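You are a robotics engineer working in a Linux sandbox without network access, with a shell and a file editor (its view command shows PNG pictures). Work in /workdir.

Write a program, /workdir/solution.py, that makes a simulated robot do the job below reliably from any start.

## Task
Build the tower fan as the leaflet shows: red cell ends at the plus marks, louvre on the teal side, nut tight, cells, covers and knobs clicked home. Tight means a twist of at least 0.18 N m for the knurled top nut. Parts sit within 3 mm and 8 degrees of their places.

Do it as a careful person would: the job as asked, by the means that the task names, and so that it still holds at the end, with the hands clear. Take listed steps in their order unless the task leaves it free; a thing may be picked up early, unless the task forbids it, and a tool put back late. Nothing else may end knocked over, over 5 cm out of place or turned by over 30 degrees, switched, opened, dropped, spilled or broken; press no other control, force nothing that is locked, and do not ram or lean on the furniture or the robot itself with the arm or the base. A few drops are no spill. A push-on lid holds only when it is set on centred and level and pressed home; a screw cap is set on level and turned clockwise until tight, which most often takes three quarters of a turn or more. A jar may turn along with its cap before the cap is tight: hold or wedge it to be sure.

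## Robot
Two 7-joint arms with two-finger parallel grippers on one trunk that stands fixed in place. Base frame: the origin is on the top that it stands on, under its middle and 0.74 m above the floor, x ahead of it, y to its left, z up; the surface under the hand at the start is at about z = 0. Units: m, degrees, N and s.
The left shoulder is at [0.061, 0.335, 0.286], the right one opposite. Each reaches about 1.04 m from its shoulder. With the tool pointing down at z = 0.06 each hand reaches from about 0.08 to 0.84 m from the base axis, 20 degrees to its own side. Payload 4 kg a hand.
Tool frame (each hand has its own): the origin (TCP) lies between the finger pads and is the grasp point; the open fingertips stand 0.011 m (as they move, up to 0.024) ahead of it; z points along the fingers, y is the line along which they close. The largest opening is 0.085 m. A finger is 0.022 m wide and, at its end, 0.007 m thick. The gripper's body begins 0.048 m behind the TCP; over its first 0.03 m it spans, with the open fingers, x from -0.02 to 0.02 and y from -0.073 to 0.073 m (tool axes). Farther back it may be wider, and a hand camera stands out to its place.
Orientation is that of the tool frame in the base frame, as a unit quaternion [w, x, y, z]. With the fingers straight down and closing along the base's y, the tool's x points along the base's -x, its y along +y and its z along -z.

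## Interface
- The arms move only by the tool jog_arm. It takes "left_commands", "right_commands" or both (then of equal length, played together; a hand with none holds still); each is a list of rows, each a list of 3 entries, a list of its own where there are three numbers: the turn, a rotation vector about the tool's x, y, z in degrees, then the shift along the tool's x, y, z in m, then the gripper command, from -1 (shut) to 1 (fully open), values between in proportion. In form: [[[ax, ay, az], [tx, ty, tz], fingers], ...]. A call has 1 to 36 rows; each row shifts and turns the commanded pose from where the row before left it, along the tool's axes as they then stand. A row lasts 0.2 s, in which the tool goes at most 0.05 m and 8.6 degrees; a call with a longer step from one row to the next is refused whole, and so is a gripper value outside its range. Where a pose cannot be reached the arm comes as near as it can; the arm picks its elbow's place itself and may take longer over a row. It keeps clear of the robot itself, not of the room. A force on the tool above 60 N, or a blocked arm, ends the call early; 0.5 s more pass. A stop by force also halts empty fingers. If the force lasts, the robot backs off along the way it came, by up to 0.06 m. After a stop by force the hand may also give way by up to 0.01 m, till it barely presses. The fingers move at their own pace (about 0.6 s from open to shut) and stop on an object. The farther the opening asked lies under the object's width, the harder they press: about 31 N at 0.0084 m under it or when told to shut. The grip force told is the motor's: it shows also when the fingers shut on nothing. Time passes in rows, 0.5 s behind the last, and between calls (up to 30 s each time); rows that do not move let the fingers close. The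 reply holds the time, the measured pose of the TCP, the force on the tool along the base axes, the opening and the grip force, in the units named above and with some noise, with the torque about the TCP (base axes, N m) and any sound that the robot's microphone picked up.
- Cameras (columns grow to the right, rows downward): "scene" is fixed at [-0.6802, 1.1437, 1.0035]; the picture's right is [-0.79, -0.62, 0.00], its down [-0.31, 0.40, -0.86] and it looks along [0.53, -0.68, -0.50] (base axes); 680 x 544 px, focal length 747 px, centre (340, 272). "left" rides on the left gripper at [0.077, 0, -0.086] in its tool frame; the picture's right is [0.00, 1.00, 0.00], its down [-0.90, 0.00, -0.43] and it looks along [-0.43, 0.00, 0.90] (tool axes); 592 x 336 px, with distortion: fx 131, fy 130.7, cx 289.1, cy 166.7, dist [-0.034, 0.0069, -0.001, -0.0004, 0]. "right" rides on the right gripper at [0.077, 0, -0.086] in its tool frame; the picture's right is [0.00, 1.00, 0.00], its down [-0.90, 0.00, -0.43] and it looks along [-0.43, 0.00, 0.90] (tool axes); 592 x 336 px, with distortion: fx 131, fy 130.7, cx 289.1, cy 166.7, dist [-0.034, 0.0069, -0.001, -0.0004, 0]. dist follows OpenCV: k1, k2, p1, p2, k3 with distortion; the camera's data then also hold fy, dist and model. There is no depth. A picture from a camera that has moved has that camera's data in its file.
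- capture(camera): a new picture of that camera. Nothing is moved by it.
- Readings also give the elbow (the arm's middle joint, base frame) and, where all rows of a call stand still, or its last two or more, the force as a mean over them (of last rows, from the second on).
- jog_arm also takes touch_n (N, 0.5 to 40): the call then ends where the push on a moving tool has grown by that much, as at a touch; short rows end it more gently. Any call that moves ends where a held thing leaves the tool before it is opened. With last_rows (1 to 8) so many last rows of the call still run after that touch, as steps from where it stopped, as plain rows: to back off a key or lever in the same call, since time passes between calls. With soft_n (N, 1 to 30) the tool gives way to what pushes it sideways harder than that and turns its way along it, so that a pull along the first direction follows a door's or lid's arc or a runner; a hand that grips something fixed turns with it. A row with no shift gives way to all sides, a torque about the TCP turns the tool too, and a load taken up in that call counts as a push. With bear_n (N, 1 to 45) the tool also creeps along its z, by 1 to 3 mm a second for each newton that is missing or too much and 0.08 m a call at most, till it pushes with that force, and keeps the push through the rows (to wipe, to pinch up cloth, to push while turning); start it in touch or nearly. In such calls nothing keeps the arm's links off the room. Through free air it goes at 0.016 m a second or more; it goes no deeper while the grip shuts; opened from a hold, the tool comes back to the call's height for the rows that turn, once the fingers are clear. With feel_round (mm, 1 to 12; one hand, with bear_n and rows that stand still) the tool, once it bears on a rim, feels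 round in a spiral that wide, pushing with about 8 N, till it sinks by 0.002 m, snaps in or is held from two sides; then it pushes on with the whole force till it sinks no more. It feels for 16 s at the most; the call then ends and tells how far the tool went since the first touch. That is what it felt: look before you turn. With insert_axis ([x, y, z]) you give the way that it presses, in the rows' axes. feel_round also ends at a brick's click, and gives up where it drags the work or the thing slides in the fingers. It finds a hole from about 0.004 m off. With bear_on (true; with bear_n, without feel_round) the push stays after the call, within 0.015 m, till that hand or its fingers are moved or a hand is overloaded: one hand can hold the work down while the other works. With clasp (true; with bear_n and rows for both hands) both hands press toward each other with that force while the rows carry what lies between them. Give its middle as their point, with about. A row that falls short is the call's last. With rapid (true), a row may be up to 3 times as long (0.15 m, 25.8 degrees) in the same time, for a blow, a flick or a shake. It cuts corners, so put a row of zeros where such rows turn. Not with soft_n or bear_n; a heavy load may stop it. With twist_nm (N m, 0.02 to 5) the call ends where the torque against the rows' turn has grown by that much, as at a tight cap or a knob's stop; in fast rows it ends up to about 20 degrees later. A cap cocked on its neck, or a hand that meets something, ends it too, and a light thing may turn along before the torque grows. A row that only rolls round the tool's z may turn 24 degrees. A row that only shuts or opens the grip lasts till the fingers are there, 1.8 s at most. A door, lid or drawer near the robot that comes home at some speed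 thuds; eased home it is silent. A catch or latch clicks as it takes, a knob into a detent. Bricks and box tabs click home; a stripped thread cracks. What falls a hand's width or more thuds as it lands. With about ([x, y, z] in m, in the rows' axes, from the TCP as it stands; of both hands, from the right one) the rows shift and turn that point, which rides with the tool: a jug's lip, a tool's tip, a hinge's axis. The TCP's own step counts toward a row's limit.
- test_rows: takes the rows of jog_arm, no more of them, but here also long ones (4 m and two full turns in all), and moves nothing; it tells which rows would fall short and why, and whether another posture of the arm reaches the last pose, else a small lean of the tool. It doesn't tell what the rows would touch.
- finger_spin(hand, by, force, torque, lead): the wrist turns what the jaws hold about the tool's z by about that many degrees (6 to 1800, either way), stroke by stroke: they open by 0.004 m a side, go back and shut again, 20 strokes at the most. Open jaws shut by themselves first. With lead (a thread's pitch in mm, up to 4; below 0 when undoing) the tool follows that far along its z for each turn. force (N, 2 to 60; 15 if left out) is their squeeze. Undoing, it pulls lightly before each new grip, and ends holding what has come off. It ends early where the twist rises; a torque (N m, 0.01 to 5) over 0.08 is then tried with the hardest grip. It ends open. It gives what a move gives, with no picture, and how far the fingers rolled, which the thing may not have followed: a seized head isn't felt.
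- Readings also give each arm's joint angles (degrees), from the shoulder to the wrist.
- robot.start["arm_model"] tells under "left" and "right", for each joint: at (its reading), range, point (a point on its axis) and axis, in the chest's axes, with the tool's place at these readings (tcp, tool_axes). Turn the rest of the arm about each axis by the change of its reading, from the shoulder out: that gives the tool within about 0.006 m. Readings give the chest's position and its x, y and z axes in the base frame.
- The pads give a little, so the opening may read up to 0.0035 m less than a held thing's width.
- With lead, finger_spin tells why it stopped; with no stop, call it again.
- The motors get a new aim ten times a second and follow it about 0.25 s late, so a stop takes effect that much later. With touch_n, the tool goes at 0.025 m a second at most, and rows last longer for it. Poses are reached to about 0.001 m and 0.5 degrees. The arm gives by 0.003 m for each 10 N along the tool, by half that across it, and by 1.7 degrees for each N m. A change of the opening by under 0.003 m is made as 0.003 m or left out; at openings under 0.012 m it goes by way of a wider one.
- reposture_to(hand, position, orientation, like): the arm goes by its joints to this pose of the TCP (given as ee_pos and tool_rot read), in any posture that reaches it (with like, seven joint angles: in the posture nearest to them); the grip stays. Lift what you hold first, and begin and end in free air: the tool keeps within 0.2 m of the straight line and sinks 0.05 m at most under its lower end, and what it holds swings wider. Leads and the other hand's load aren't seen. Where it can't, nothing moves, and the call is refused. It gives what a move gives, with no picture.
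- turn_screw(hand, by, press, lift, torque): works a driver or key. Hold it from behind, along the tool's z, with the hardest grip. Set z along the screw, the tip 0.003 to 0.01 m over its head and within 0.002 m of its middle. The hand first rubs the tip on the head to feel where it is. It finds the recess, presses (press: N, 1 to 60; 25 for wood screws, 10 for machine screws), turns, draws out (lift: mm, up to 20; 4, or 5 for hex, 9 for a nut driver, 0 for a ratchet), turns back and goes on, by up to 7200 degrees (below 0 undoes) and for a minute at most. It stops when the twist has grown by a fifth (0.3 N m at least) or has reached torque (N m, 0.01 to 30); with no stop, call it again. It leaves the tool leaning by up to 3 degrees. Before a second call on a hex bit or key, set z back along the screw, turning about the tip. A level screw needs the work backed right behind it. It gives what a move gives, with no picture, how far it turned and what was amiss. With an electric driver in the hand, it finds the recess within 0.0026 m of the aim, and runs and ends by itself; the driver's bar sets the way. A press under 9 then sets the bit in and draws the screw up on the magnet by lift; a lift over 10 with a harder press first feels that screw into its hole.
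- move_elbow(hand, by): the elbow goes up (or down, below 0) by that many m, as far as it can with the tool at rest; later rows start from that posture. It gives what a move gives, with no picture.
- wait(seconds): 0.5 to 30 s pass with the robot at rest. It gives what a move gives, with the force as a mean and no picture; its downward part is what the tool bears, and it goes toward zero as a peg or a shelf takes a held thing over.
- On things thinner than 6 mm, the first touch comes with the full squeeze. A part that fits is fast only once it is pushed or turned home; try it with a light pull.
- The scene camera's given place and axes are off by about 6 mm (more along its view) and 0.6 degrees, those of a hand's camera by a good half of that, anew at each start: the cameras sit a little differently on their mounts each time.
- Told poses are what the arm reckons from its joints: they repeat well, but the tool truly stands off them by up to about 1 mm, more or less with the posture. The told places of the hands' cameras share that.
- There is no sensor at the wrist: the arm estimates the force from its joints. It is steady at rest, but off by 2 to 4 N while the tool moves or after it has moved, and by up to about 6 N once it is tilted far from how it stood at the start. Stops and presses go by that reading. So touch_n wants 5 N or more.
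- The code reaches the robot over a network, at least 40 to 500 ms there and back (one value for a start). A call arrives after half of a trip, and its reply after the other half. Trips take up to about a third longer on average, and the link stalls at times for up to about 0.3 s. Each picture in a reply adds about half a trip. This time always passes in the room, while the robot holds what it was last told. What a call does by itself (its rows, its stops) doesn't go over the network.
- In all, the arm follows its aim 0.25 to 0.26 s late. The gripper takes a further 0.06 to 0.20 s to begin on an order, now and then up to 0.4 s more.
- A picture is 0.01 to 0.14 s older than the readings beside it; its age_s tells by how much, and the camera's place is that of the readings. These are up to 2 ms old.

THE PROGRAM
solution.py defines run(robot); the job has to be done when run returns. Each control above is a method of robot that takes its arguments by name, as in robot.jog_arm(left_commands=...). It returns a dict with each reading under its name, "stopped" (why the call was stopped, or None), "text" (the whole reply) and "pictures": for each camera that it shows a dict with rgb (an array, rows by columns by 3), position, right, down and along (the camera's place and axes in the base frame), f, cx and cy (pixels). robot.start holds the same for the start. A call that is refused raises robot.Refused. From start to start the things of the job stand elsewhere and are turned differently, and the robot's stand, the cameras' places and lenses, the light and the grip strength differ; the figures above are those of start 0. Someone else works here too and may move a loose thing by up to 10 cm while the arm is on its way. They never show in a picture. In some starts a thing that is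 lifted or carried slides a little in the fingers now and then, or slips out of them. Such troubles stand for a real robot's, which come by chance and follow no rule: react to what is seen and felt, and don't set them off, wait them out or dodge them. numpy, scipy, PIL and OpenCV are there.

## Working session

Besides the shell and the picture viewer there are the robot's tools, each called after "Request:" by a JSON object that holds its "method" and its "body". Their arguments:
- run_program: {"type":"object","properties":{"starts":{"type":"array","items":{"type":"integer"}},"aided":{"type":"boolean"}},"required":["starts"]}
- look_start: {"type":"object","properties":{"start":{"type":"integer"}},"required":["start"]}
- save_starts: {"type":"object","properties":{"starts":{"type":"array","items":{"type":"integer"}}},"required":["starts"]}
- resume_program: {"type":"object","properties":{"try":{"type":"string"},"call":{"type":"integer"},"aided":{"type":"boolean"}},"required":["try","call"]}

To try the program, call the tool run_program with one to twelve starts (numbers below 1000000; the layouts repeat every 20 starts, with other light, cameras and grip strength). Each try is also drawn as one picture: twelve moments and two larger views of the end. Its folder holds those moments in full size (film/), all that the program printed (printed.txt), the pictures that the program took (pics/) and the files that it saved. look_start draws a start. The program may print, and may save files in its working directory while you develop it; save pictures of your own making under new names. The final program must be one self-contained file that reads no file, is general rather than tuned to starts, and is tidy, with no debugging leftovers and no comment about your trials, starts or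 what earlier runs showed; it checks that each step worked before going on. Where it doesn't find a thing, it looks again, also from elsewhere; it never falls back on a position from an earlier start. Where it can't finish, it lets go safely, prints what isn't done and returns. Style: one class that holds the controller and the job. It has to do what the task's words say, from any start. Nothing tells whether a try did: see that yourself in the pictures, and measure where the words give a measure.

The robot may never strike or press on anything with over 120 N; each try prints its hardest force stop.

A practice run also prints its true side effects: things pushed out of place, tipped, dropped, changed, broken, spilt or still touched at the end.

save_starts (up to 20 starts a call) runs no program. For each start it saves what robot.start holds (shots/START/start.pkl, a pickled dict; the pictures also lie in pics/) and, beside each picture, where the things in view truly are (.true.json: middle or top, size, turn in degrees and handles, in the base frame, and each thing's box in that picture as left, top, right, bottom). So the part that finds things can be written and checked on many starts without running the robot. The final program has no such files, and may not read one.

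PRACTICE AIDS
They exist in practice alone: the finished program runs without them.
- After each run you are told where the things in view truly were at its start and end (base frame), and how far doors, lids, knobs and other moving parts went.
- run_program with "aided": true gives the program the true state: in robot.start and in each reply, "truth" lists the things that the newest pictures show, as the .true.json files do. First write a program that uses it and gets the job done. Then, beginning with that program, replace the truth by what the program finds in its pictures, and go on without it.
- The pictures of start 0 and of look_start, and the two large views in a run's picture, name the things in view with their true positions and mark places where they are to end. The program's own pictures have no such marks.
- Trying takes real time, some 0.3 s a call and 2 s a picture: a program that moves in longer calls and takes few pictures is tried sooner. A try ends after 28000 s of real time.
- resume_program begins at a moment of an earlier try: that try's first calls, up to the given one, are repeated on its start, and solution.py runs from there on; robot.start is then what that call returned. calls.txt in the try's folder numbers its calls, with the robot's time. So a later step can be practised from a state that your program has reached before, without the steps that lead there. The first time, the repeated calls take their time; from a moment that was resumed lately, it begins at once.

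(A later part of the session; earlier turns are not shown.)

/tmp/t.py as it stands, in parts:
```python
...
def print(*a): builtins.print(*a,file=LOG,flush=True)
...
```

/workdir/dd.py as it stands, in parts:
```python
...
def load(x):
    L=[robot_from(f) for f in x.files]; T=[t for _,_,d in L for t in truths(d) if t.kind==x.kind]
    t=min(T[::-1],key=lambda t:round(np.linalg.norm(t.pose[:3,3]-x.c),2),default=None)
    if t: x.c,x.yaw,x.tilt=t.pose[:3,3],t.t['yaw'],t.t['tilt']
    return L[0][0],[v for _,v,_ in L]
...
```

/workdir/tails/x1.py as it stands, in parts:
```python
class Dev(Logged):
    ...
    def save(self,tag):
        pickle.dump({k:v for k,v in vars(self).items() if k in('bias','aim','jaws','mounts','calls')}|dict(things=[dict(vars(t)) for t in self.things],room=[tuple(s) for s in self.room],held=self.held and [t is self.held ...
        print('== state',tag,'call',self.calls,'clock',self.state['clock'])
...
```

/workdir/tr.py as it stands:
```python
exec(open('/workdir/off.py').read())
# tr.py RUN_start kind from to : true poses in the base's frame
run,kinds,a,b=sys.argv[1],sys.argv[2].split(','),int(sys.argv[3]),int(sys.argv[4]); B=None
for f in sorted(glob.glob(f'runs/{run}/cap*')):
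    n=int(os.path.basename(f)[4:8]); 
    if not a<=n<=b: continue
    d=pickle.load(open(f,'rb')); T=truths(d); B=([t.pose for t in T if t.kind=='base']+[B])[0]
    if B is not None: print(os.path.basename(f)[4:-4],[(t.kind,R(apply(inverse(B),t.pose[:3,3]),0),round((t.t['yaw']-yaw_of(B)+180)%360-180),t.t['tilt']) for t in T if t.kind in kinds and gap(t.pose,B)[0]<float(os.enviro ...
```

```bash
cd /workdir && cat src/l_sight.py src/m_plan.py
```

```text
    # ------------------------------------------------------------ looking

    def look(self, hand):
        """A picture from a hand's camera; its data also tell where the tool stands."""
        picture = self.robot.capture(camera=hand)["pictures"][hand]
        solids = MAST + [solid for side in HANDS
                         for solid in arm_solids(self.arms[side], self.joints(side))[:3 if side == hand else None]]
        if self.held:
            solids = posed(self.load_pose(), KINDS[self.held.part.kind].solids) + solids
        view = make_view(hand, picture, self.mounts[hand], self.opening(hand), solids)
        self.aim[hand] = view.told @ inverse(CAMERA)
        self.bias[hand] = self.aim[hand][:3, 3] - self.told(hand)[:3, 3]
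        return view

    def survey(self):
        """Pictures of the whole table from both hands; after the first time, from more and from other places."""
        views, afresh, self.surveyed = [], self.surveyed, True
        for hand, side in zip(HANDS, (1, -1)):
            self.make_way_for(hand)
            for x, y, yaw, pitch in LOOKOUTS + (MORE_LOOKOUTS if afresh else []):
                x, y, yaw = np.array([x, side * y, side * yaw]) + afresh * self.rng.normal(0, (0.025, 0.04, 15))
                paths = np.array([[frame((x, y, z), pointing_down(yaw, pitch))] for z in (0.28, 0.34)])
                way = best_way(self.arms[hand], paths, self.beads(hand), self.obstacles(hand), self.joints(hand), (0, 1))
                with suppress(Refusal):
                    if way:
                        self.travel(hand, way.joints)
                        self.jog(hand, rest=1)
                        views.append(self.look(hand))
        return views

    def riders(self, host):
        return [thing for thing in self.things if thing.host is host]

    def shape_of(self, thing):
        riders = self.riders(thing)
        return carrying(thing.kind, [(rider.kind, rider.seat) for rider in riders]) if riders else KINDS[thing.kind]

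    def note(self, thing, pose):
        """Takes note of where a thing is, and with it what it carries."""
        thing.pose = pose
        for rider in self.riders(thing):
            rider.pose = pose @ rider.seat

    def sightings(self, views, shape, rest, area, others):
        """A few sightings in an area of a shape that rests in the given way."""
        fixed = MAST + [column(arm) for arm in self.arms.values()] + (self.room[1:] if self.walls_seen else [])
        return [sighting(views, shape, pose, others) for pose in likely_poses(views, shape, rest, area, others + fixed, 5)]

    def search(self, *arguments):
        """The best of those sightings."""
        return max(self.sightings(*arguments), key=score_of, default=UNSEEN)

    def spot(self, thing, views, reach):
        """Looks for a thing where it was, then within `reach` of there. Whether it was found."""
        shape, others = self.shape_of(thing), self.others(thing, *self.riders(thing))
        seen = sighting(views, shape, thing.pose, others)
        if seen.support > 0.55:
            seen = seen._replace(score=SURE)
        if seen.score < SURE:
            rest = shifted(thing.pose, -thing.pose[:3, 3] * (1, 1, 0))
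            rest = frame(rotation=spin(EZ, -yaw_of(rest))) @ rest
            area = np.clip(thing.pose[:2, 3:] + (-reach, reach), *np.array(WORKTOP).T[..., None])
            elsewhere = self.search(views, shape, rest, area, others)
            seen = elsewhere if elsewhere.score > seen.score + 0.05 else seen
        if seen.score > DOUBTFUL:
            self.note(thing, seen.pose)
        return seen.score > DOUBTFUL

    def find_fixtures(self, views):
        """Finds the base, the rack with its panels, and the cartons."""
        for kind, content in (("base", []), ("rack", RACKED)):
            host = next((thing for thing in self.things if thing.kind == kind), None)
            if host:
                self.spot(host, views, 1.5)
                continue
            seen = self.search(views, carrying(kind, content), np.eye(4), WORKTOP, self.others())
            if seen.score < DOUBTFUL:
                raise Setback(f"the {kind} is not to be seen")
            host = Thing(kind, seen.pose)
            self.things += [host] + [Thing(name, host.pose @ seat, host, seat) for name, seat in content]
            self.base = self.base or host
        if not self.walls_seen:
            self.room = [TABLE] + front_wall(views, self.others())

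    def missing(self, kind):
        return sum(step.kind == kind for step in STEPS) - sum(thing.kind == kind for thing in self.things)

    def find_parts(self, views):
        """Finds the loose parts, as they stand upright on the table."""
        for needed in (SURE, DOUBTFUL):
            for kind in SEARCH_ORDER:
                while self.missing(kind) and kind not in dict(RACKED):
                    seen = self.search(views, KINDS[kind], resting(KINDS[kind], UP), WORKTOP, self.others())
                    if seen.score < needed:
                        break
                    self.things.append(Thing(kind, seen.pose))
            if not self.walls_seen:
                self.room, self.walls_seen = [TABLE] + front_wall(views, self.others()), True

    def circle_base(self, hand):
        """Pictures of the base from four sides."""
        self.make_way_for(hand)
        offsets = [np.zeros(3)] + [spin(EZ, angle)[:, 0] * radius for radius in (0.04, 0.08) for angle in range(0, 360, 45)]
        paths = [[frame(self.base.pose[:3, 3] + offset + 0.195 * EZ, pointing_down(yaw + 40 * k)) for k in range(7)]
                 for offset in offsets for yaw in range(0, 360, 45)]
        way = best_way(self.arms[hand], np.array(paths), self.beads(hand), self.obstacles(hand), self.joints(hand),
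                       np.repeat(20 * np.linalg.norm(offsets, axis=1), 8))
        views = []
        if way:
            self.travel(hand, way.joints)
            for pose in way.poses[::2]:
                self.move(hand, pose, rest=2)
                views.append(self.look(hand))
        return views

    def get_bearings(self):
        """Finds out how the cameras sit on the hands, and where everything is."""
        views = self.survey()
        self.find_fixtures(views)
        for hand in reversed(HANDS):
            views += self.circle_base(hand)
            own = nearest_views([view for view in views if view.hand == hand], self.base.pose, 7)
            others = self.others(self.base) + posed(self.base.pose, KINDS["base"].extras)
            mount, pose, support = fit_mount(own, KINDS["base"].solids, self.base.pose, others)
            if support < 0.4:
                raise Setback("the base does not show alike in all pictures")
            self.mounts[hand] = mount
            self.note(self.base, pose)
        views = [view._replace(pose=twisted(view.told, self.mounts[view.hand])) for view in views]
        self.find_fixtures(views)
        self.find_parts(views)
        self.find_lost_parts(views)

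    def look_again(self):
        """Checks on everything on the table, and looks for what has got lost."""
        views = self.survey()
        self.find_fixtures(views)
        for part in [thing for thing in self.things if thing.kind in SEARCH_ORDER and not thing.host]:
            if part.askew or not self.spot(part, views, 0.02):
                self.forget(part)
        self.find_lost_parts(views)

    def find_lost_parts(self, views):
        """Looks from near by for each missing part, at the likeliest places first."""
        for name in [name for name in SEARCH_ORDER for _ in range(self.missing(name))]:
            best = UNSEEN
            for place in self.likely_places(name, views):
                seen = self.inspect(name, place)
                if seen.score > DOUBTFUL and np.linalg.norm((seen.pose[:3, 3] - place)[:2]) > 0.05:
                    seen = self.inspect(name, seen.pose[:3, 3])
                best = max(best, seen, key=score_of)
                if best.score > PLAIN:
                    break
            if best.score > DOUBTFUL:
                self.things.append(Thing(name, best.pose))
                self.seat_if_in_place(self.things[-1])

    def likely_places(self, name, views):
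        """Where to look for a missing part: where it seems to lie, where it was last, on the base and in the rack."""
        kind, others = KINDS[name], self.others()
        found = [seen for rest in kind.rests for seen in self.sightings(views, kind, resting(kind, rest), WORKTOP, others)]
        found.sort(key=score_of, reverse=True)
        clues = [self.last_seen[name]] if name in self.last_seen else []
        clues += [thing.pose[:3, 3] for thing in self.things if thing.kind not in SEARCH_ORDER]
        places = []
        for place in ([seen.pose[:3, 3] for seen in found if seen.score > SURE] + clues
                      + [seen.pose[:3, 3] for seen in found]):
            if all(np.linalg.norm((place - other)[:2]) > 0.05 for other in places):
                is_taken = any(distance(solid, place * (1, 1, 0)) < 0.01 for solid in others)
                places.append(np.r_[place[:2], 0.07 if is_taken else 0.01])
        return places[:6]

    def inspect(self, name, place):
        """The best sighting of a part round a place, in pictures from near by."""
        views = self.close_views(place, 2 * np.linalg.norm(KINDS[name].solids[0].half))
        if len(views) < 2:
            return UNSEEN
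        seats = [raised(self.base.pose @ step.seat, height) for step in STEPS
                 if step.kind == name and not self.seated(step) for height in (0, 0.7 * step.slack)]
        return find_stray(views, name, place, seats, self.things, self.room[1:])

    def seat_if_in_place(self, part):
        """Takes note of it if a part has fallen into its place."""
        for step in STEPS:
            if step.kind == part.kind and not self.seated(step):
                for turn in KINDS[part.kind].turns:
                    off = inverse(self.base.pose @ step.seat) @ part.pose @ turn
                    if (np.abs(off[:3, 3]) < (3 * MM, 3 * MM, step.slack)).all() and gap(off, np.eye(4))[1] < 9:
                        return self.seat(part, step.seat, step)

    def close_views(self, place, size):
        """Slanting pictures from all round a place, where there may be a thing of some size."""
        views, unknown = [], tube(place * (1, 1, 0), place + EZ * size / 2, size / 2)
        self.rise()
        for azimuth in np.arange(0, 360, 72) + self.rng.uniform(0, 72):
            options = list(itertools.product((0.15, 0.19, 0.24, 0.3), (45, 60, 75), (0, 20, -20)))
            paths = [[looking_at(place, reach, azimuth + aside, elevation)] for reach, elevation, aside in options]
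            costs = [15 * reach + elevation / 30 + abs(aside) / 40 for reach, elevation, aside in options]
            ways = {hand: best_way(self.arms[hand], paths, hand_beads(WIDEST),
                                   self.obstacles(hand, resting=True) + [unknown], self.joints(hand), costs)
                    for hand in HANDS}
            for hand in sorted(filter(ways.get, HANDS), key=lambda side: ways[side].cost)[:1]:
                with suppress(Refusal):
                    self.make_way_for(hand)
                    self.set_jaws(hand, WIDEST)
                    self.travel(hand, ways[hand].joints, [unknown])
                    self.jog(hand, rest=1)
                    views.append(self.look(hand))
        self.rise()
        return views

    def check_hold(self, view, needed=0.27):
        """Sees how the part sits in the fingers; it may have slid. Whether it is about where it was."""
        hold, kind = self.held, KINDS[self.held.part.kind]
        tool, view = view.told @ inverse(CAMERA), view._replace(solids=view.solids[len(kind.solids):])
        before, others = hold.in_hand, self.others() + posed(tool @ hold.in_hand, kind.extras)
        best = fit_shape([view], kind.solids, tool @ hold.grasped, hold.spread, others, tool)
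        for spread, good_enough in zip(SLID_HOLDS, (1, 0.6)):
            if best.support < good_enough:
                fit = fit_shape([view], kind.solids, tool @ hold.grasped, spread, others, tool, 3)
                if fit.evidence > best.evidence + 0.1:
                    best, hold.grasped = fit, inverse(tool) @ fit.pose
        if best.support < needed:
            raise Setback(f"the {hold.part.kind} does not sit right in the fingers")
        hold.in_hand = inverse(tool) @ best.pose
        return gap(before, hold.in_hand)[1] < 6

    def check_host(self, host, view):
        """Sees where the base or the rack stands. Whether that is about where it was."""
        before, others = host.pose, self.others(host, *self.riders(host))
        level = standing(*before[:2, 3], 0, yaw_of(before))
        fit = fit_shape([view], self.shape_of(host).solids, level, (2, 2, 0.6, 0, 0, 1.5),
                        others + posed(level, KINDS[host.kind].extras))
        if fit.support > 0.4:
            self.note(host, fit.pose)
        elif not self.spot(host, [view], 0.13):
            raise Setback(f"the {host.kind} is not where it was")
        length, angle = gap(before, host.pose)
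        return length < 8 * MM and angle < 8

    def aim_at(self, part, view):
        """Finds a part under the hand."""
        if part.host:
            self.check_host(part.host, view)
        if part.step:
            return
        if part.host or part.askew:
            spread = RACKED_SPREAD if part.host and part.host is not self.base else ASKEW_SPREAD
            fit = fit_shape([view], KINDS[part.kind].solids, part.pose, spread, self.others(part))
            if fit.support > (0.2 if part.askew else DOUBTFUL):
                part.pose = fit.pose
                return
        elif self.spot(part, [view], 0.13):
            return
        raise self.lost(part, "is not where it was")

    # ------------------------------------------------------------ choosing grips and places

    def put_way(self, hand, kind, in_hand, width, goals, solids, near):
        """The best way down to one of the goals for a part that is held as `in_hand` tells."""
        paths = []
        for goal in goals:
            bottom = limits_of(posed(goal, KINDS[kind].solids))[0][2]
            lift = 0.05 if kind == "base" else max(CARRY_HEIGHT - bottom, 0.04)
            ends = [turn @ inverse(in_hand) for turn in KINDS[kind].turns]
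            paths += [line(raised(goal, lift), goal, 7) @ end for end in ends if (goal @ end)[2, 2] < 0.2]
        return best_way(self.arms[hand], paths, hand_beads(loosened(width)), solids, near)

    def take_way(self, hand, part, grip, solids):
        """The best way to a grip, with the fingers wide open if there is room; the way and the opening."""
        targets = [part.pose @ turn @ grip.pose for turn in KINDS[part.kind].turns]
        paths = [way_down(at) for at in targets if at[2, 2] < -0.3 and abs(at[2, 1]) < 0.5]
        for play in (16 * MM, 8 * MM):
            opening = min(grip.width + play, WIDEST)
            way = best_way(self.arms[hand], paths, hand_beads(opening), solids, self.rests[hand])
            if way:
                return way, opening
        return None, None

    def plan(self, part, goals, grips):
        """The hand, grip and way that take a part up so that it can be put at one of the goals, or None."""
        best = None
        solids = {hand: self.obstacles(hand, part, resting=True) for hand in HANDS}
        body = posed(part.pose, KINDS[part.kind].solids)
        for grip, hand in itertools.product(sorted(grips, key=lambda g: g.cost), HANDS):
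            if best and grip.cost + 1 >= best.cost:
                break
            take, opening = self.take_way(hand, part, grip, solids[hand] + body)
            if take and (not best or grip.cost + take.cost < best.cost):
                put = self.put_way(hand, part.kind, inverse(grip.pose), grip.width, goals, solids[hand], take.joints)
                if put and (not best or grip.cost + take.cost + put.cost < best.cost):
                    best = Plan(hand, part, grip, opening, take, grip.cost + take.cost + put.cost)
        return best

    def has_room(self, pose, limit):
        """Whether the parts still to come can be built in, at a cost under `limit`, on a base at `pose`."""
        passing = [thing for thing in self.things if self.base in (thing, thing.host) or thing.askew]
        solids = {hand: self.obstacles(hand, *passing, resting=True) for hand in HANDS}
        tower = bulk(Thing("base", pose))
        for step in STEPS:
            goals = [raised(pose @ step.seat, step.release)]
            ways = (self.put_way(hand, step.kind, inverse(grip.pose), grip.width, goals, solids[hand] + tower,
                                 self.rests[hand]) for grip in KINDS[step.kind].grips for hand in HANDS)
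            if not self.seated(step) and not any(way and way.cost < limit for way in ways):
                return False
            tower += bulk(Thing(step.kind, pose @ step.seat))
        return True

    def free_places(self, thing, margin):
        """Places on the table in front of the robot where a thing can stand, and how much room each has round it."""
        places = lattice(((0.15, 0.39), (-0.3, 0.3)), 0.012)[::5, ::5].reshape(-1, 3)
        solids = self.others(thing, *self.riders(thing)) + self.room[1:] + MAST + [column(a) for a in self.arms.values()]
        room = clearance(solids, places[:, None], np.array([np.linalg.norm(KINDS[thing.kind].solids[0].half)]), 0.1)
        return places[room > margin, :2], room[room > margin]

    def open_places(self, part, rest):
        """Poses just over the table for a part that is to rest in the given way with much room round it."""
        places, room = self.free_places(part, 0.005)
        merit = room.round(2) - 0.05 * np.linalg.norm(places - (0.27, 0), axis=1) + self.rng.normal(0, 0.005, len(room))
        kind, yaw = KINDS[part.kind], yaw_of(self.base.pose)
        is_round = len(kind.turns) >= len(ROUND) and abs(rest[2, 2]) > 0.9
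        return [standing(x, y, LEEWAY, yaw + turn) @ resting(kind, rest) for x, y in places[np.argsort(-merit)[:12:3]]
                for turn in range(0, 360, 360 if is_round else 60)]
```

```bash
cd /workdir && cat src/n_handling.py src/z_run.py; cat dev.sh build.sh rep.sh lg.sh; cat tails/log.py; ls tails
```

```text
    # ------------------------------------------------------------ taking and letting go

    def take(self, parts, goals, spare=False):
        """Takes up one of the parts in a grip that suits the goals. False if there is no such grip."""
        for _ in range(3):
            plans = (self.plan(part, goals, spare_grips(part) if spare else KINDS[part.kind].grips) for part in parts)
            plan = min(filter(None, plans), key=lambda p: p.cost, default=None)
            if plan is None:
                return False
            path = self.hover(plan.hand, plan.part, plan.opening, plan.way)
            if path is not None:
                self.grasp(plan, path)
                return True
        raise Setback(f"the {parts[0].kind} keeps moving")

    def hover(self, hand, part, opening, way):
        """Brings a hand over a part and looks. Gives the way's poses by that look, or None if it needs a new way."""
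        planned = part.pose
        self.make_way_for(hand)
        if opening < self.jaws[hand]:
            self.set_jaws(hand, opening)
        self.travel(hand, way.joints)
        self.jaws[hand] = opening
        self.move(hand, way.poses[1], rest=3)
        self.aim_at(part, self.look(hand))
        length, angle = gap(planned, part.pose)
        if length < 7 * MM and angle < 8:
            return part.pose @ inverse(planned) @ way.poses
        self.move(hand, way.poses[0])
        return None

    def grasp(self, plan, path):
        hand, part, grip = plan.hand, plan.part, plan.grip
        self.move(hand, path[1])
        self.move(hand, path[-1], touch_n=12, rest=1)
        self.set_jaws(hand, 0)
        if abs(self.opening(hand) - grip.width) > 4 * MM:
            self.set_jaws(hand, plan.opening)
            raise self.lost(part, "is not between the fingers")
        self.held = SimpleNamespace(
            hand=hand, part=part, width=self.opening(hand), in_hand=inverse(grip.pose), grasped=inverse(grip.pose),
            spread=LEANING_HOLD if part.host or part.askew else SQUARE_HOLD, was_askew=part.askew, setbacks=0)
        part.host = None
        self.move(hand, path[1], pace=0.015)
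        self.move(hand, path[0], rest=2)

    def load_pose(self):
        return self.tool(self.held.hand) @ self.held.in_hand

    def lower(self, height, force, pace):
        """Lowers the part in hand straight down to a height, or until it pushes with `force`."""
        hand = self.held.hand
        return self.jog(hand, raised(self.aim[hand], height - self.load_pose()[2, 3]), touch_n=force, pace=pace)

    def let_go(self, clear):
        """Opens the fingers a little and rises to the height `clear`."""
        hold, hand, self.held = self.held, self.held.hand, None
        self.set_jaws(hand, loosened(hold.width))
        self.jog(hand, raised(self.aim[hand], 0.025), pace=0.01)
        self.aim[hand] = self.tool(hand)
        self.move(hand, raised(self.aim[hand], max(clear - self.aim[hand][2, 3], 0)), rest=2)

    def way_for_load(self, goals):
        hold, hand = self.held, self.held.hand
        return self.put_way(hand, hold.part.kind, hold.in_hand, hold.width, goals,
                            self.obstacles(hand, resting=True), self.joints(hand))

    def carry_to(self, goals):
        """Carries the part in hand to the start of its way down to one of the goals, and gives that way."""
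        hand, way = self.held.hand, self.way_for_load(goals)
        if way is None:
            raise Setback(f"there is no way to put the {self.held.part.kind} down")
        self.make_way_for(hand)
        self.travel(hand, way.joints)
        self.move(hand, way.poses[0], rest=2)
        return way

    def set_down(self, goals):
        """Sets the part in hand down on the table, from one of the goals, which are just over it."""
        hold, hand, part = self.held, self.held.hand, self.held.part
        way = self.carry_to(goals)
        goal = way.poses[-1] @ hold.in_hand
        goal = shifted(resting(KINDS[part.kind], goal[:3, :3]), goal[:3, 3] * (1, 1, 0))
        self.move(hand, raised(way.poses[-1], 0.04))
        self.lower(goal[2, 3] - 5 * MM, 7, 0.002)
        self.note(part, righted(KINDS[part.kind], goal))
        self.let_go(way.poses[-1][2, 3] + 0.06)
        if hold.was_askew or hold.setbacks:
            self.forget(part)
        else:
            self.aim_at(part, self.look(hand))

    def put_aside(self):
        """Sets the part in hand down in the open, upright if that can be done."""
        part = self.held.part
        choices = ([raised(place, spare) for place in self.open_places(part, rest)]
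                   for rest in KINDS[part.kind].rests + [self.load_pose()[:3, :3]] for spare in (0, 0.012))
        self.set_down(next(filter(self.way_for_load, choices), []))

    def bring_out(self, parts, seat):
        """Sets a part that no grip takes to its seat down where one does, or at least turns it that way."""
        name, kind = parts[0].kind, KINDS[parts[0].kind]
        for turn, rest in enumerate(kind.rests + kind.rests[:1]):
            goals = self.open_places(parts[0], rest)
            if not turn:
                handy = (goal for goal in goals if self.plan(Thing(name, raised(goal, -LEEWAY)), [seat], kind.grips))
                goals = list(itertools.islice(handy, 6))
            if goals and self.take(parts, goals, spare=True):
                self.set_down(goals)
                return self.find_lost_parts([])
        raise Setback(f"the {name} cannot be reached")

    def fetch(self, step):
        """Takes up a part for a step, in a grip in which it can be built in."""
        for _ in range(4):
            parts = [thing for thing in self.things if thing.kind == step.kind and not thing.step]
            if not parts:
                raise Setback(f"the {step.name} is not to be seen")
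            parts = [part for part in parts if part.askew or part.host is self.base] or parts
            seat = raised(self.base.pose @ step.seat, step.release)
            steady = [part for part in parts if part.kind in dict(RACKED) or nearest_rest(part)[1] < 5]
            if self.take(steady, [seat]):
                return
            self.bring_out(parts, seat)
        raise Setback(f"no grip suits the {step.name}")


def run(robot):
    FanBuilder(robot).build()
#!/bin/bash
cd /workdir; cat tails/log.py tails/${1:-full}.py > /tmp/t.py && ./build.sh /tmp/t.py
#!/bin/bash
cd /workdir; cat src/[a-y]_*.py ${1:-src/z_run.py} > solution.py; python -m py_compile solution.py
#!/bin/bash
# rep.sh RUN : setbacks per start
for d in runs/$1*; do echo "--- $d"; grep -E "^[a-zA-Z]|LOST|FORCED|Error|force on the tool pa" $d/log.txt | grep -v "^==\|was dropped\|has left the" | sed 's/ jog_arm / /; s/\.0\b//g; s/stopped in row.*left the tool.*//' | cut -c1-${2:-90} | uniq -c | sed 's/^ *1 //; s/^ *//'; done
#!/bin/bash
# lg.sh RUN from to n width
sed -n "/$2/,/$3/p" runs/$1/log.txt | grep -v "things\|RECOVER\|was dropped" | sed 's/tilt/t/; s/| nominal.*//; s/jog_arm//; s/\.0\b//g; s/, / /g; s/err /e/; s/stopped in row.*as much as was.*/TOUCH/; s/the [a-z]* tool went since the first touch/went/; s/[{}]//g'"; s/'//g" | grep -v "${6:-zzzz}" | cut -c1-${5:-140} | head -${4:-30}

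import pickle, time, os, sys, builtins, re, traceback
LOG=open('log.txt','w')
def print(*a): builtins.print(*a,file=LOG,flush=True)
NAMES={'tower base':'base','ring motor':'motor','top plate':'plate','impeller drum':'drum','grooved side':'side','slatted louvre':'louvre','intake mesh':'mesh','knurled top nut':'nut','tower cell':'cell','cell cover':'cover','fluted knob':'knob'}
def R(a,n=1,k=1000): return (np.asarray(a)*k).round(n).tolist()
def short(t):
    t=re.sub(r'(left|right) joints allow a turn.*','',t); t=re.sub(r'stopped in row.*the force on the tool changed by as much as was asked.*','TOUCH',t)
    return re.sub(r'\s+',' ',' '.join(l for l in t.split('\n') if not re.match(r'(left|right)_|chest|clock',l)))[:400]
class Spy:
    def __init__(s,robot): s.r=robot; s.start=robot.start; s.Refused=robot.Refused; s.calls=0; s.last=None
    def __getattr__(s,name):
        def call(**a):
            s.calls+=1; s.last=getattr(s.r,name)(**a); return s.last
        return call
_fit=fit_shape
FITS=[]
def fit_shape(*a,**k):
    f=_fit(*a,**k); FITS.append(f); return f
_sighting=sighting
SIGHTS=[]
def sighting(*a,**k):
    f=_sighting(*a,**k); SIGHTS.append(f); return f
class Logged(FanBuilder):
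    verbose=False; tag='survey'; truth=(); t_grasp=0; nominal=None
    def order(self, control, **a):
        try: r=FanBuilder.order(self,control,**a)
        except Refusal as e: print('  REFUSED',self.robot.calls,control,R(a.get('position',[0]),0),a.get('like') and np.round(a['like']).tolist(),self.held and self.held.part.kind,str(e)[-60:]); raise
        except Setback as e:
            h=a.get('hand') or ('left' if 'left_commands' in a else 'right')
            print('  LOST',self.robot.calls,control,R(self.state[h+'_ee_pos'],0),'after',round(self.state['clock']-self.t_grasp,1),'s',short(self.state['text'])[:70]); raise
        h=a.get('hand') or ('left' if 'left_commands' in a else 'right')
        if self.verbose or r['stopped'] or 'heard' in r['text']:
            print('  #',self.robot.calls,control,{k:v for k,v in a.items() if 'commands' not in k and k not in('like','orientation','position','insert_axis')},R(r[h+'_ee_pos']),'z',self.held and R(self.load_pose()[2,3]),'F',r[h+'_contact_force'],'Tz',r[h+'_torque'][2],'w',r[h+'_gripper_width'],'|',short(r['text']))
        return r
    def state_dict(self):
        return dict(things=[(t.kind,t.pose,t.host and self.things.index(t.host),t.seat) for t in self.things],steps=[t.step and t.step.name for t in self.things],room=[tuple(s) for s in self.room],walls_seen=self.walls_seen,
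            held=self.held and dict(vars(self.held),part=self.things.index(self.held.part)),bias=dict(self.bias),aim=dict(self.aim),jaws=dict(self.jaws),last_seen=dict(self.last_seen),mounts=dict(self.mounts),arms={h:tuple(a) for h,a in self.arms.items()})
    def restore(self,d):
        self.things=[Thing(k,p,h,s) for k,p,h,s in d['things']]
        for t in self.things: t.host=None if t.host is None else self.things[t.host]
        for t,n in zip(self.things,d.get('steps',[])): t.step=next((s for s in STEPS if s.name==n),None)
        self.base=next((t for t in self.things if t.kind=='base'),None); self.room=[Solid(*r) for r in d['room']]; self.walls_seen=self.surveyed=d['walls_seen']; self.pecks=itertools.cycle(PECKS)
        self.held=d['held'] and SimpleNamespace(**dict(d['held'],part=self.things[d['held']['part']]))
        for k in ('bias','aim','jaws','mounts','last_seen'): setattr(self,k,dict(d.get(k,{})))
    def look(self,hand):
        v=FanBuilder.look(self,hand); r=self.robot.last; d=dict(r['pictures'][hand]); t=r.get('truth') or []
        self.truth=t['things'] if isinstance(t,dict) else t
        d.update(truth=self.truth,read={k:v for k,v in self.state.items() if k not in('pictures','truth','arm_model')},hand=hand,tag=self.tag,mount=self.mounts[hand],**self.state_dict())
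        pickle.dump(d,open(f'cap_{self.robot.calls:04d}_{self.tag}.pkl','wb'))
        return v
    def err(self,kind,pose):
        c=[t for t in self.truth if NAMES.get(t['name'])==kind]
        if not c: return ''
        P=[standing(*t['centre'][:2],t['centre'][2]-(0.076 if kind=='base' else 0),t['yaw']) for t in c]; k=int(np.argmin([gap(p,pose)[0] for p in P]))
        n=len(KINDS[kind].turns); per=360 if kind=='base' else 360/n
        return f"err {R(pose[:3,3]-P[k][:3,3])} yaw {0 if per<90 else round((yaw_of(pose)-c[k]['yaw']+per/2)%per-per/2,1)} tilt {tilt_of(pose):.1f}/{c[k]['tilt']}"
    def check_hold(self,view,*a):
        g=self.held.grasped; n=len(FITS); h=self.held
        try: return FanBuilder.check_hold(self,view,*a)
        finally: e=h.in_hand@inverse(g); print('  hold',self.robot.calls,[round(f.support,2) for f in FITS[n:]],round(FITS[n].evidence,2),'moved',R(h.in_hand[:3,3]-g[:3,3]),R(rotation_vector(e[:3,:3]),1,57.3),self.err(h.part.kind,view.told@inverse(CAMERA)@h.in_hand),'| nominal',self.nominal is not None and self.err(h.part.kind,view.told@inverse(CAMERA)@self.nominal)[4:])
    def check_host(self,host,view):
        b=host.pose; n=len(FITS)
        try: return FanBuilder.check_host(self,host,view)
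        finally: print('  tower' if host is self.base else '  rack',self.robot.calls,round(FITS[n].support,2),'moved',R(host.pose[:3,3]-b[:3,3]),self.err(host.kind,host.pose))
    def press(self,part,force):
        self.tag='press_'+part.kind; e=FanBuilder.press(self,part,force); print('  pressed',part.kind,force,'excess',R(e),'clicked',self.clicked); return e
    def bring_out(self,parts,seat):
        print('  BRING_OUT',self.robot.calls,[(R(p.pose[:3,3],0),round(tilt_of(p.pose))) for p in parts]); return FanBuilder.bring_out(self,parts,seat)
    def set_down(self,goals):
        p=self.held.part; FanBuilder.set_down(self,goals); print('  set down',p.kind,R(p.pose[:3,3],0),self.err(p.kind,p.pose))
    def aim_at(self,part,view):
        b=part.pose; n=len(FITS); m=len(SIGHTS)
        try: FanBuilder.aim_at(self,part,view)
        finally: part.step or print('  aim',self.robot.calls,part.kind,[round(f.support,2) for f in FITS[n:n+2]],[round(f.score,2) for f in SIGHTS[m:]],'moved',R(part.pose[:3,3]-b[:3,3]),self.err(part.kind,part.pose))
    def grasp(self,plan,path):
        hand,part,grip=plan[:3]; print('  grasp',hand,'pitch',round(np.degrees(np.arcsin(path[-1][2,0]))),'/',round(np.degrees(np.arcsin(grip.pose[2,0]))),R(part.pose[:3,3],0),'w',R(grip.width,0),R(plan.opening,0),'cost',round(plan.cost,1)); self.t_grasp=self.state['clock']; self.nominal=inverse(grip.pose); FanBuilder.grasp(self,plan,path); self.tag='put_'+part.kind
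    def take(self,parts,*a,**k):
        self.tag='take_'+parts[0].kind; return FanBuilder.take(self,parts,*a,**k)
    def survey(self,*a,**k):
        self.tag='survey'; return FanBuilder.survey(self,*a,**k)
    def close_views(self,*a):
        self.tag=self.tag if 'drop' in self.tag else 'close'; return FanBuilder.close_views(self,*a)
    def circle_base(self,*a):
        self.tag='spin'; return FanBuilder.circle_base(self,*a)
    def insert(self,step):
        self.verbose=True; print('  home',R((self.base.pose@step.seat)[2,3])); return FanBuilder.insert(self,step)
    def let_go(self,*a):
        self.verbose=False; self.tag='after_'+self.held.part.kind; return FanBuilder.let_go(self,*a)
    def tighten(self,nut):
        self.verbose=True; self.tag='tight'; FanBuilder.tighten(self,nut); self.verbose=False
    def recover(self,*a):
        self.verbose=False; print('  RECOVER',self.robot.calls); return FanBuilder.recover(self,*a)
    def inspect(self,name,place):
        self.tag='close'; f=FanBuilder.inspect(self,name,place); print('  INSPECT',self.robot.calls,name,R(place,0),'sup %.2f'%f.score,f.pose is not None and (R(f.pose[:3,3],0),self.err(name,f.pose))); return f
    def find_lost_parts(self,views):
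        FanBuilder.find_lost_parts(self,views); print('  things',' '.join(f'{t.kind}({t.pose[0,3]*1000:.0f},{t.pose[1,3]*1000:.0f}'+(f',t{tilt_of(t.pose):.0f})' if tilt_of(t.pose)>10 else ')') for t in self.things if t.host is not self.base),'MISSING',[k for k in SEARCH_ORDER if self.missing(k)])
    def persist(self,name,*a):
        pickle.dump(self.state_dict(),open(f'state_{self.robot.calls:04d}.pkl','wb'))
        print('==',name,'call',self.robot.calls,'clock',self.state['clock'],'cpu',round(time.process_time())); return FanBuilder.persist(self,name,*a)
common.py
drops.py
forced.py
full.py
log.py
n1.py
x1.py
x2.py
```

```bash
cd /workdir && cat tails/full.py tails/forced.py; ./lg.sh 020_start110 "== mesh" "== top" 40 200; D=.3 python tr.py 020_start110 mesh 395 420; ls runs/020_start110 | grep -E "cap_0(39|40|41)"; sed -n 395,415p runs/020_start110/calls.txt | cut -c1-200
```

```text
def run(robot):
    s=Logged(Spy(robot))
    try: s.build(); print('END',s.robot.calls,s.state['clock'])
    except Exception: print(traceback.format_exc()); raise
class Forced(Logged):
    fuse=None; dropped=()
    def grasp(self,plan,path):
        Logged.grasp(self,plan,path); k=plan.part.kind
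        if k not in self.dropped and self.drng.random()<CHANCE.get(k,0): self.fuse=int(self.drng.integers(1,4)); self.dropped+=(k,)
    def let_go(self,*a):
        self.fuse=None; return Logged.let_go(self,*a)
    def order(self,control,**a):
        if self.fuse is not None and self.held and control=='jog_arm' and self.held.hand+'_commands' in a:
            self.fuse-=1
            if self.fuse<=0:
                self.fuse=None; h=self.held; rows=a[h.hand+'_commands']; k=int(self.drng.integers(0,max(len(rows)-3,1)))
                for r in rows[k:]: r[2]=min(1,2*(h.width+0.012)/WIDEST-1)
                rows+=[[[0,0,0],[0,0,0],rows[-1][2]]]*min(4,36-len(rows))
                self.state=self.robot.jog_arm(**a); h.part.pose=self.load_pose(); self.held=None; self.aim[h.hand]=self.tool(h.hand)
                print('  FORCED',self.robot.calls,h.part.kind,R(h.part.pose[:3,3],0)); raise self.lost(h.part,'was dropped')
        return Logged.order(self,control,**a)
CHANCE=dict(cell=.25,cover=.35,motor=.4,drum=.3,side=.4,louvre=.5,mesh=.5,plate=.4,nut=.6,knob=.4)
def run(robot):
    s=Forced(Spy(robot)); s.drng=np.random.default_rng(int(robot.start['pictures']['scene']['rgb'].astype(int).sum()))
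    try: s.build(); print('END',s.robot.calls,s.state['clock'])
    except Exception: print(traceback.format_exc()); raise
== mesh call 376 clock 714 cpu 46
  rack 379 0.55 moved [0.1 0.5 -0.3] 
  aim 379 mesh [0.55 0.63] [] moved [-0.6 0.5 -0.1] e[-1.5 0.6 0.3] yaw -0.6 t 2.8/3
  grasp right pitch 9 / 12 [385 -410 65] w 55 71 cost 1
  hold 388 [0.81 0.82] 0.72 moved [0.8 0.1 -0.1] [0.1 0.3 -0.2] e[0.5 -0.3 0.5] yaw -0.3 t 0.3/0 
  tower 388 0.53 moved [0.4 -0.4 -0.4] e[0.6 0.2 -0.1] yaw -0.4 t 0/0
  hold 391 [0.73 0.73] 0.65 moved [0.8 0.2 -0.1] [-0.1 0.3 -0.3] e[-0.1 -0 0.2] yaw -0.3 t 0.4/0 
  tower 391 0.54 moved [-0 -0.2 0] e[0.6 0 -0] yaw -0.3 t 0/0
  home 72.5
  # 393   [206.6 39.1 257.2] z 196.4 F [1 -0.5 -0.3] Tz -0.02 w 0.0547 | 
  # 394  touch_n: 8 [206 39 164.2] z 103.4 F [1.9 0.5 0.9] Tz -0.13 w 0.0547 | 
  hold 395 [0.59 0.44 0.45] 0.45 moved [0.6 -0.1 0.1] [0.2 0.5 -0.3] e[-0.2 0.3 0.3] yaw -0.2 t 0.2/0 
  tower 402 0.67 moved [0.1 0.8 0.9] e[0.7 0.8 0.9] yaw -0.4 t 0/0
  # 405  touch_n: 14 [204.8 45.8 156.1] z None F [0.4 -0.7 2.5] Tz -0.17 w 0 |  TOUCH
  pressed mesh 14 excess -2.5 clicked False
== top plate call 407 clock 770.5 cpu 46
0395_put_mesh [('mesh', [-0.0, 22.0, 103.0], 0, 0)]
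0402_press_mesh [('mesh', [1.0, 23.0, 73.0], 0, 0)]
0413_take_plate [('mesh', [-26.0, 23.0, 160.0], 150, 90)]
cap_0391_put_mesh.pkl
cap_0395_put_mesh.pkl
cap_0402_press_mesh.pkl
cap_0413_take_plate.pkl
395 749.3 s jog_arm
396 750.6 s jog_arm
397 752.5 s jog_arm
398 754.2 s jog_arm
399 757.7 s jog_arm
400 759.4 s jog_arm
401 759.8 s capture
402 760.9 s jog_arm
403 761.8 s jog_arm
404 767.9 s jog_arm
405 769.4 s jog_arm
406 770.5 s jog_arm
407 775.4 s jog_arm
408 779.1 s jog_arm
409 782.0 s jog_arm
410 783.3 s reposture_to
411 785.9 s jog_arm
412 786.1 s capture
413 787.2 s jog_arm
414 789.9 s jog_arm
415 791.9 s jog_arm
```

```bash
cd /workdir && export OMP_NUM_THREADS=1 OPENBLAS_NUM_THREADS=1; python - <<'E'
import pickle,numpy as np
from PIL import Image
d=pickle.load(open('runs/020_start110/cap_0413_take_plate.pkl','rb'))
r=d['read']
print({k:v for k,v in r.items() if 'ee_pos' in k or 'width' in k or 'tool_rot' in k}, d['hand'])
print([t for t in d['truth'] if 'mesh' in t['name'] or 'base' in t['name']])
Image.fromarray(d['rgb']).resize((1184,672)).save('v/a.png')
E
ls runs/020_start110 | grep -v cap_ | grep -v state_; ls runs/020_start110/film
```

```text
{'left_ee_pos': [0.2141, -0.2085, 0.0677], 'left_tool_rot': [-0.001, 0.978, -0.209, 0.001], 'left_gripper_width': 0.0741, 'right_ee_pos': [0.3309, -0.5004, 0.4038], 'right_tool_rot': [0.006, 0.966, -0.259, -0.004], 'right_gripper_width': 0.0} left
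[{'name': 'tower base', 'centre': [0.197, 0.022, 0.076], 'size': [0.108, 0.132, 0.152], 'yaw': -27.0, 'tilt': 0, 'foot_top_z': [0.0, 0.152]}, {'name': 'intake mesh', 'centre': [0.184, 0.054, 0.16], 'size': [0.055, 0.003, 0.117], 'yaw': 123.0, 'tilt': 90, 'foot_top_z': [0.132, 0.187]}]
calls.txt
film
film.png
log.txt
pics
printed.txt
solution.py
00_0s.png
01_47s.png
02_84s.png
03_153s.png
04_219s.png
05_304s.png
06_378s.png
07_533s.png
08_740s.png
09_993s.png
10_1118s.png
11_1268s.png
```

View /workdir/v/a.png

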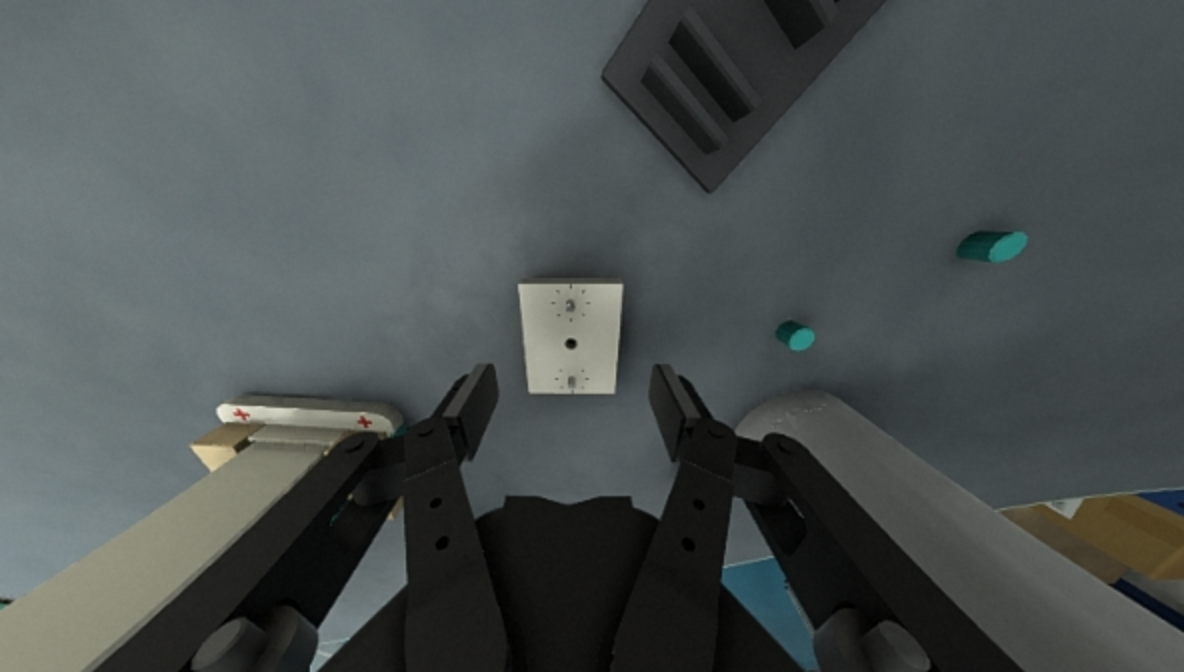

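```bash
cd /workdir && cat tails/common.py tails/x1.py | head -60; cat > tails/x3.py <<'E'
def run(robot):
    import PIL.Image
    r=robot.start
    print({k:v for k,v in r.items() if 'right' in k and 'joint' not in k})
    for i in range(4):
        p=robot.capture(camera='right'); PIL.Image.fromarray(p['pictures']['right']['rgb']).save(f'q{i}.png')
        t=p.get('truth'); t=t['things'] if isinstance(t,dict) else t
        print([ (x['centre'],x['tilt']) for x in t if 'mesh' in x['name']])
        r=robot.jog_arm(right_commands=[[[0,0,0],[0,0,-0.012],-1]]*3)
        print(r['right_ee_pos'],r['right_gripper_width'],r['right_grasp_force'],r['right_contact_force'])
E
./dev.sh x3
```

```text
import pickle, time, os, sys, builtins
LOG=open('log.txt','w')
def print(*a): builtins.print(*a,file=LOG,flush=True)
NAMES={'tower base':'base','ring motor':'motor','top plate':'plate','impeller drum':'drum','grooved side':'side','slatted louvre':'louvre','intake mesh':'mesh','knurled top nut':'nut','tower cell':'cell','cell cover':'cover','fluted knob':'knob'}
def R(a,n=1,k=1000): return (np.asarray(a)*k).round(n).tolist()
def short(t):
    import re
    t=re.sub(r'(left|right) joints allow a turn.*','',t); t=re.sub(r'stopped in row.*the force on the tool changed by as much as was asked.*','TOUCH',t)
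    return re.sub(r'\s+',' ',' '.join(l for l in t.split('\n') if not re.match(r'(left|right)_|chest|clock',l)))[:400]
class Logged(FanBuilder):
    calls=0; verbose=False; shots=0
    def order(self, control, **a):
        self.calls+=1
        r=FanBuilder.order(self,control,**a)
        h=a.get('hand') or ('left' if 'left_commands' in a else 'right')
        if self.verbose or r['stopped']:
            print('  #',self.calls,control,{k:v for k,v in a.items() if 'commands' not in k and k not in('like','orientation','position','insert_axis')},R(r[h+'_ee_pos']),'F',r[h+'_contact_force'],'w',r[h+'_gripper_width'],'|',short(r['text']))
        return r
    def snap(self,cam,tag=''):
        self.calls+=1; r=self.robot.capture(camera=cam); d=dict(r['pictures'][cam])
        d.update(truth=r.get('truth'),read={k:v for k,v in self.state.items() if k not in('pictures','truth','arm_model')},hand=cam,tag=tag,
                 things=[dict(vars(t)) for t in self.things],held=self.held and dict(vars(self.held)),mount=self.mounts.get(cam),arms={h:tuple(a) for h,a in self.arms.items()})
        pickle.dump(d,open(f'cap_{self.calls:04d}_{tag}.pkl','wb'))
        return r
class Dev(Logged):
    def absorb(self,truth):
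        used=set()
        truth=truth['things'] if isinstance(truth,dict) else truth
        for t in truth:
            if t['name'] not in NAMES: continue
            k=NAMES[t['name']]; c=t['centre']; P=standing(c[0],c[1],c[2]-(0.076 if k=='base' else 0),t['yaw'])
            same=[u for u in self.things if u.kind==k and id(u) not in used]
            same.sort(key=lambda u:gap(u.pose,P)[0])
            full=sum(u.kind==k for u in self.things)>={'cell':2,'cover':2,'drum':3,'side':2,'knob':2}.get(k,1)
            if same and (gap(same[0].pose,P)[0]<0.015 or full): u=same[0]
            else: u=SimpleNamespace(kind=k,done=False); self.things.append(u)
            u.pose=P; u.truth=t; used.add(id(u))
        self.base=[u for u in self.things if u.kind=='base'][0]
    def see(self,hand,tag):
        if self.held: self.held.pose=self.tool(self.held.hand)@self.held.in_hand
        self.absorb(self.snap(hand,tag)['truth'])
    def survey(self):
        for hand,sg in zip(HANDS,(1,-1)):
            T=self.tool(hand); T[0,3]=min(T[0,3],0.40); T[2,3]=0.36; self.move(hand,T)
        for hand,sg in zip(HANDS,(1,-1)):
            self.make_way_for(hand)
            for x,y,yaw,pitch in ((0.28,0.10,0,10),(0.13,0.12,0,-15),(0.29,0.42,0,10),(0.12,0.57,60,0)):
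                paths=np.array([[frame((x,sg*y,0.28),pointing_down(sg*yaw,pitch))]])
                w=best_way(self.arms[hand],paths,hand_beads(WIDEST),self.obstacles(hand),self.joints(hand))
                self.travel(hand,w.joints); self.jog(hand,rest=1); self.see(hand,'survey')
        f=max(0.43,max(t.pose[0,3] for t in self.things)+0.06)*1000
        self.room=[TABLE,block((f,900),(-900,900),(0,185)),block((f+50,900),(-900,900),(0,290))]
    def take(self,part,goals):
        for _ in range(3):
            plan=self.plan(part,goals); hand=plan.hand; old=part.pose
            print('plan',part.kind,hand,round(np.degrees(np.arcsin(plan.grip.pose[2,0]))),round(plan.cost,2))
            self.make_way_for(hand); self.travel(hand,plan.way.joints)
            self.jaws[hand]=min(plan.grip.width+0.016,WIDEST)
            self.move(hand,plan.way.poses[1],rest=3); self.see(hand,'take_'+part.kind)
```

Request:
{"method": "resume_program", "body": {"try": "020_start110", "call": 404, "aided": true}}

```text
start 110: the program ran to its end; ended at 775 s after 8 calls; force stops 0; side effects: none; picture: runs/021_start110/film.png
truly, at the start (base frame, m): tower base middle [0.196, 0.023, 0.076], turned -28.0 degrees; ring motor middle [0.111, -0.216, 0.009], turned 176.0 degrees; top plate middle [0.214, -0.206, 0.011], turned 156.0 degrees; impeller drum middle [0.384, 0.079, 0.016], turned -66.0 degrees; impeller drum middle [0.148, 0.322, 0.016], turned -127.0 degrees; impeller drum middle [0.063, 0.225, 0.016], turned -145.0 degrees; grooved side middle [0.303, -0.307, 0.065], turned 117.0 degrees; grooved side middle [0.326, -0.351, 0.065], turned -63.0 degrees; slatted louvre middle [0.344, -0.433, 0.065], turned -63.0 degrees; intake mesh middle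 [0.387, -0.411, 0.065], turned -63.0 degrees; knurled top nut middle [0.051, -0.244, 0.01], turned -90.0 degrees; tower cell middle [-0.002, 0.177, 0.009], turned -63.0 degrees; cell cover middle [0.154, 0.231, 0.011], turned 111.0 degrees; fluted knob middle [0.159, -0.338, 0.007], turned -34.0 degrees; tower cell middle [0.253, 0.175, 0.009], turned -95.0 degrees; cell cover middle [0.197, 0.407, 0.011], turned 166.0 degrees
truly, at the end (base frame, m): tower base middle [0.197, 0.023, 0.076], turned -28.0 degrees; ring motor middle [0.197, 0.023, 0.023], turned 75.0 degrees; top plate middle [0.214, -0.206, 0.011], turned 156.0 degrees; impeller drum middle [0.197, 0.023, 0.048], turned -16.0 degrees; impeller drum middle [0.197, 0.023, 0.08], turned -109.0 degrees; impeller drum middle [0.197, 0.023, 0.112], turned -82.0 degrees; grooved side middle [0.123, 0.061, 0.02], turned -28.0 degrees; grooved side middle [0.222, 0.01, 0.073], turned -28.0 degrees; slatted louvre middle [0.159, -0.056, 0.025], turned -27.0 degrees; intake mesh middle [0.145, 0.151, 0.002], turned 99.0 degrees; knurled top nut middle [0.051, -0.244, 0.01], turned -90.0 degrees; cell cover middle [0.218, 0.064, 0.025], turned 153.0 degrees; fluted knob middle [0.159, -0.338, 0.007], turned -34.0 degrees; tower cell middle [0.175, -0.018, 0.023], turned -27.0 degrees; cell cover middle [0.175, -0.018, 0.025], turned 153.0 degrees; fluted knob middle [0.172, -0.445, 0.007], turned -178.0 degrees
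```

```bash
cd /workdir && cat runs/021_start110/log.txt; python - <<'E'
from PIL import Image
im=Image.new('RGB',(1184,672))
for i in range(4): im.paste(Image.open(f'runs/021_start110/q{i}.png'),(i%2*592,i//2*336))
im.save('v/a.png')
E
```

```text
{'right_ee_pos': [0.2061, 0.0446, 0.2358], 'right_tool_rot': [-0.022, 0.968, -0.229, -0.098], 'right_contact_force': [1.3, 0.1, 1.5], 'right_torque': [0.07, 0.18, 0.08], 'right_gripper_width': 0.0, 'right_grasp_force': 18.1, 'right_elbow': [0.1301, -0.2271, 0.6881]}
[([0.145, 0.151, 0.002], 90)]
[0.2128, 0.0406, 0.2712] 0.0 17.8 [1.3, 0.1, 1.4]
[([0.145, 0.151, 0.002], 90)]
[0.219, 0.0387, 0.307] 0.0 17.8 [0.4, -0.7, 0.0]
[([0.145, 0.151, 0.002], 90)]
[0.2255, 0.0355, 0.3418] 0.0 18.1 [1.5, -0.4, 0.2]
[([0.145, 0.151, 0.002], 90)]
[0.232, 0.0318, 0.377] 0.0 18.2 [1.3, -0.9, -0.4]
```

View /workdir/v/a.png

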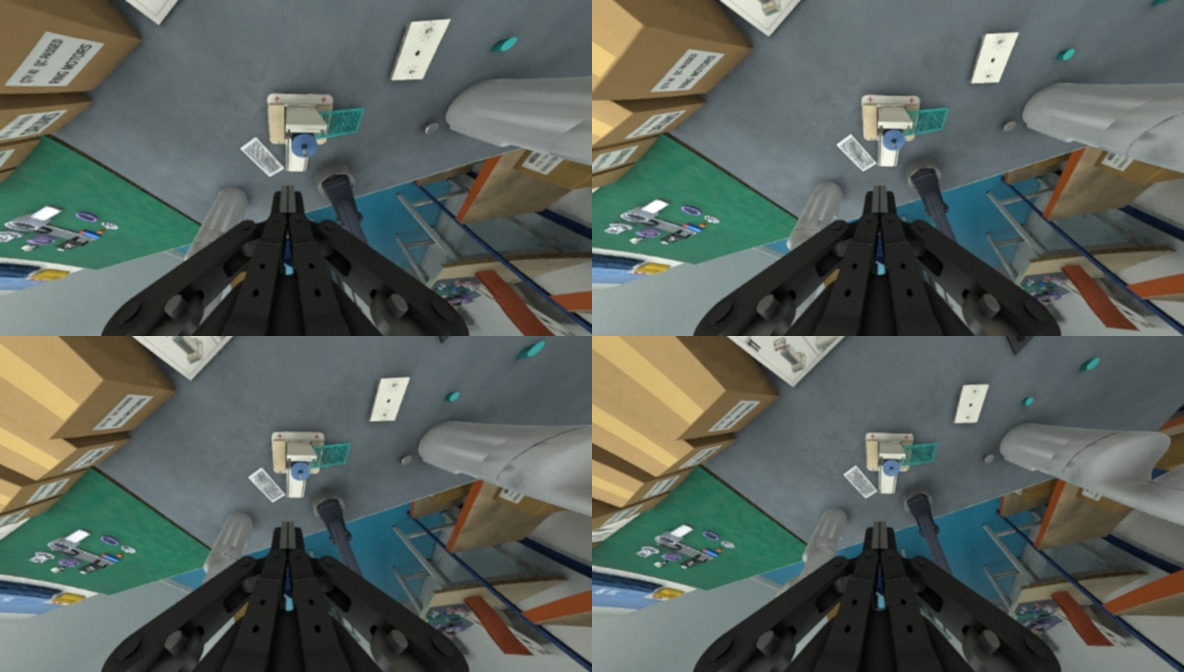

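```bash
cd /workdir && cat > tails/x3.py <<'E'
def run(robot):
    import PIL.Image
    r=robot.start
    print({k:v for k,v in r.items() if 'right' in k and 'joint' not in k},r['clock'])
    for i in range(6):
        p=robot.capture(camera='right'); PIL.Image.fromarray(p['pictures']['right']['rgb']).save(f'q{i}.png')
        t=p.get('truth'); t=t['things'] if isinstance(t,dict) else t
        print([ (x['name'][:8],x['centre'],x['tilt']) for x in t if x['name'].split()[-1] in('mesh','louvre','side')])
        r=robot.jog_arm(right_commands=[[[0,0,0],[0,0,-0.003],-1]]*(2+i))
        print(r['right_ee_pos'],r['right_gripper_width'],r['right_grasp_force'],r['right_contact_force'])
E
./dev.sh x3; head -3 runs/020_start110/calls.txt
```

```text
1 1.2 s jog_arm
2 3.7 s jog_arm
3 10.7 s jog_arm
```

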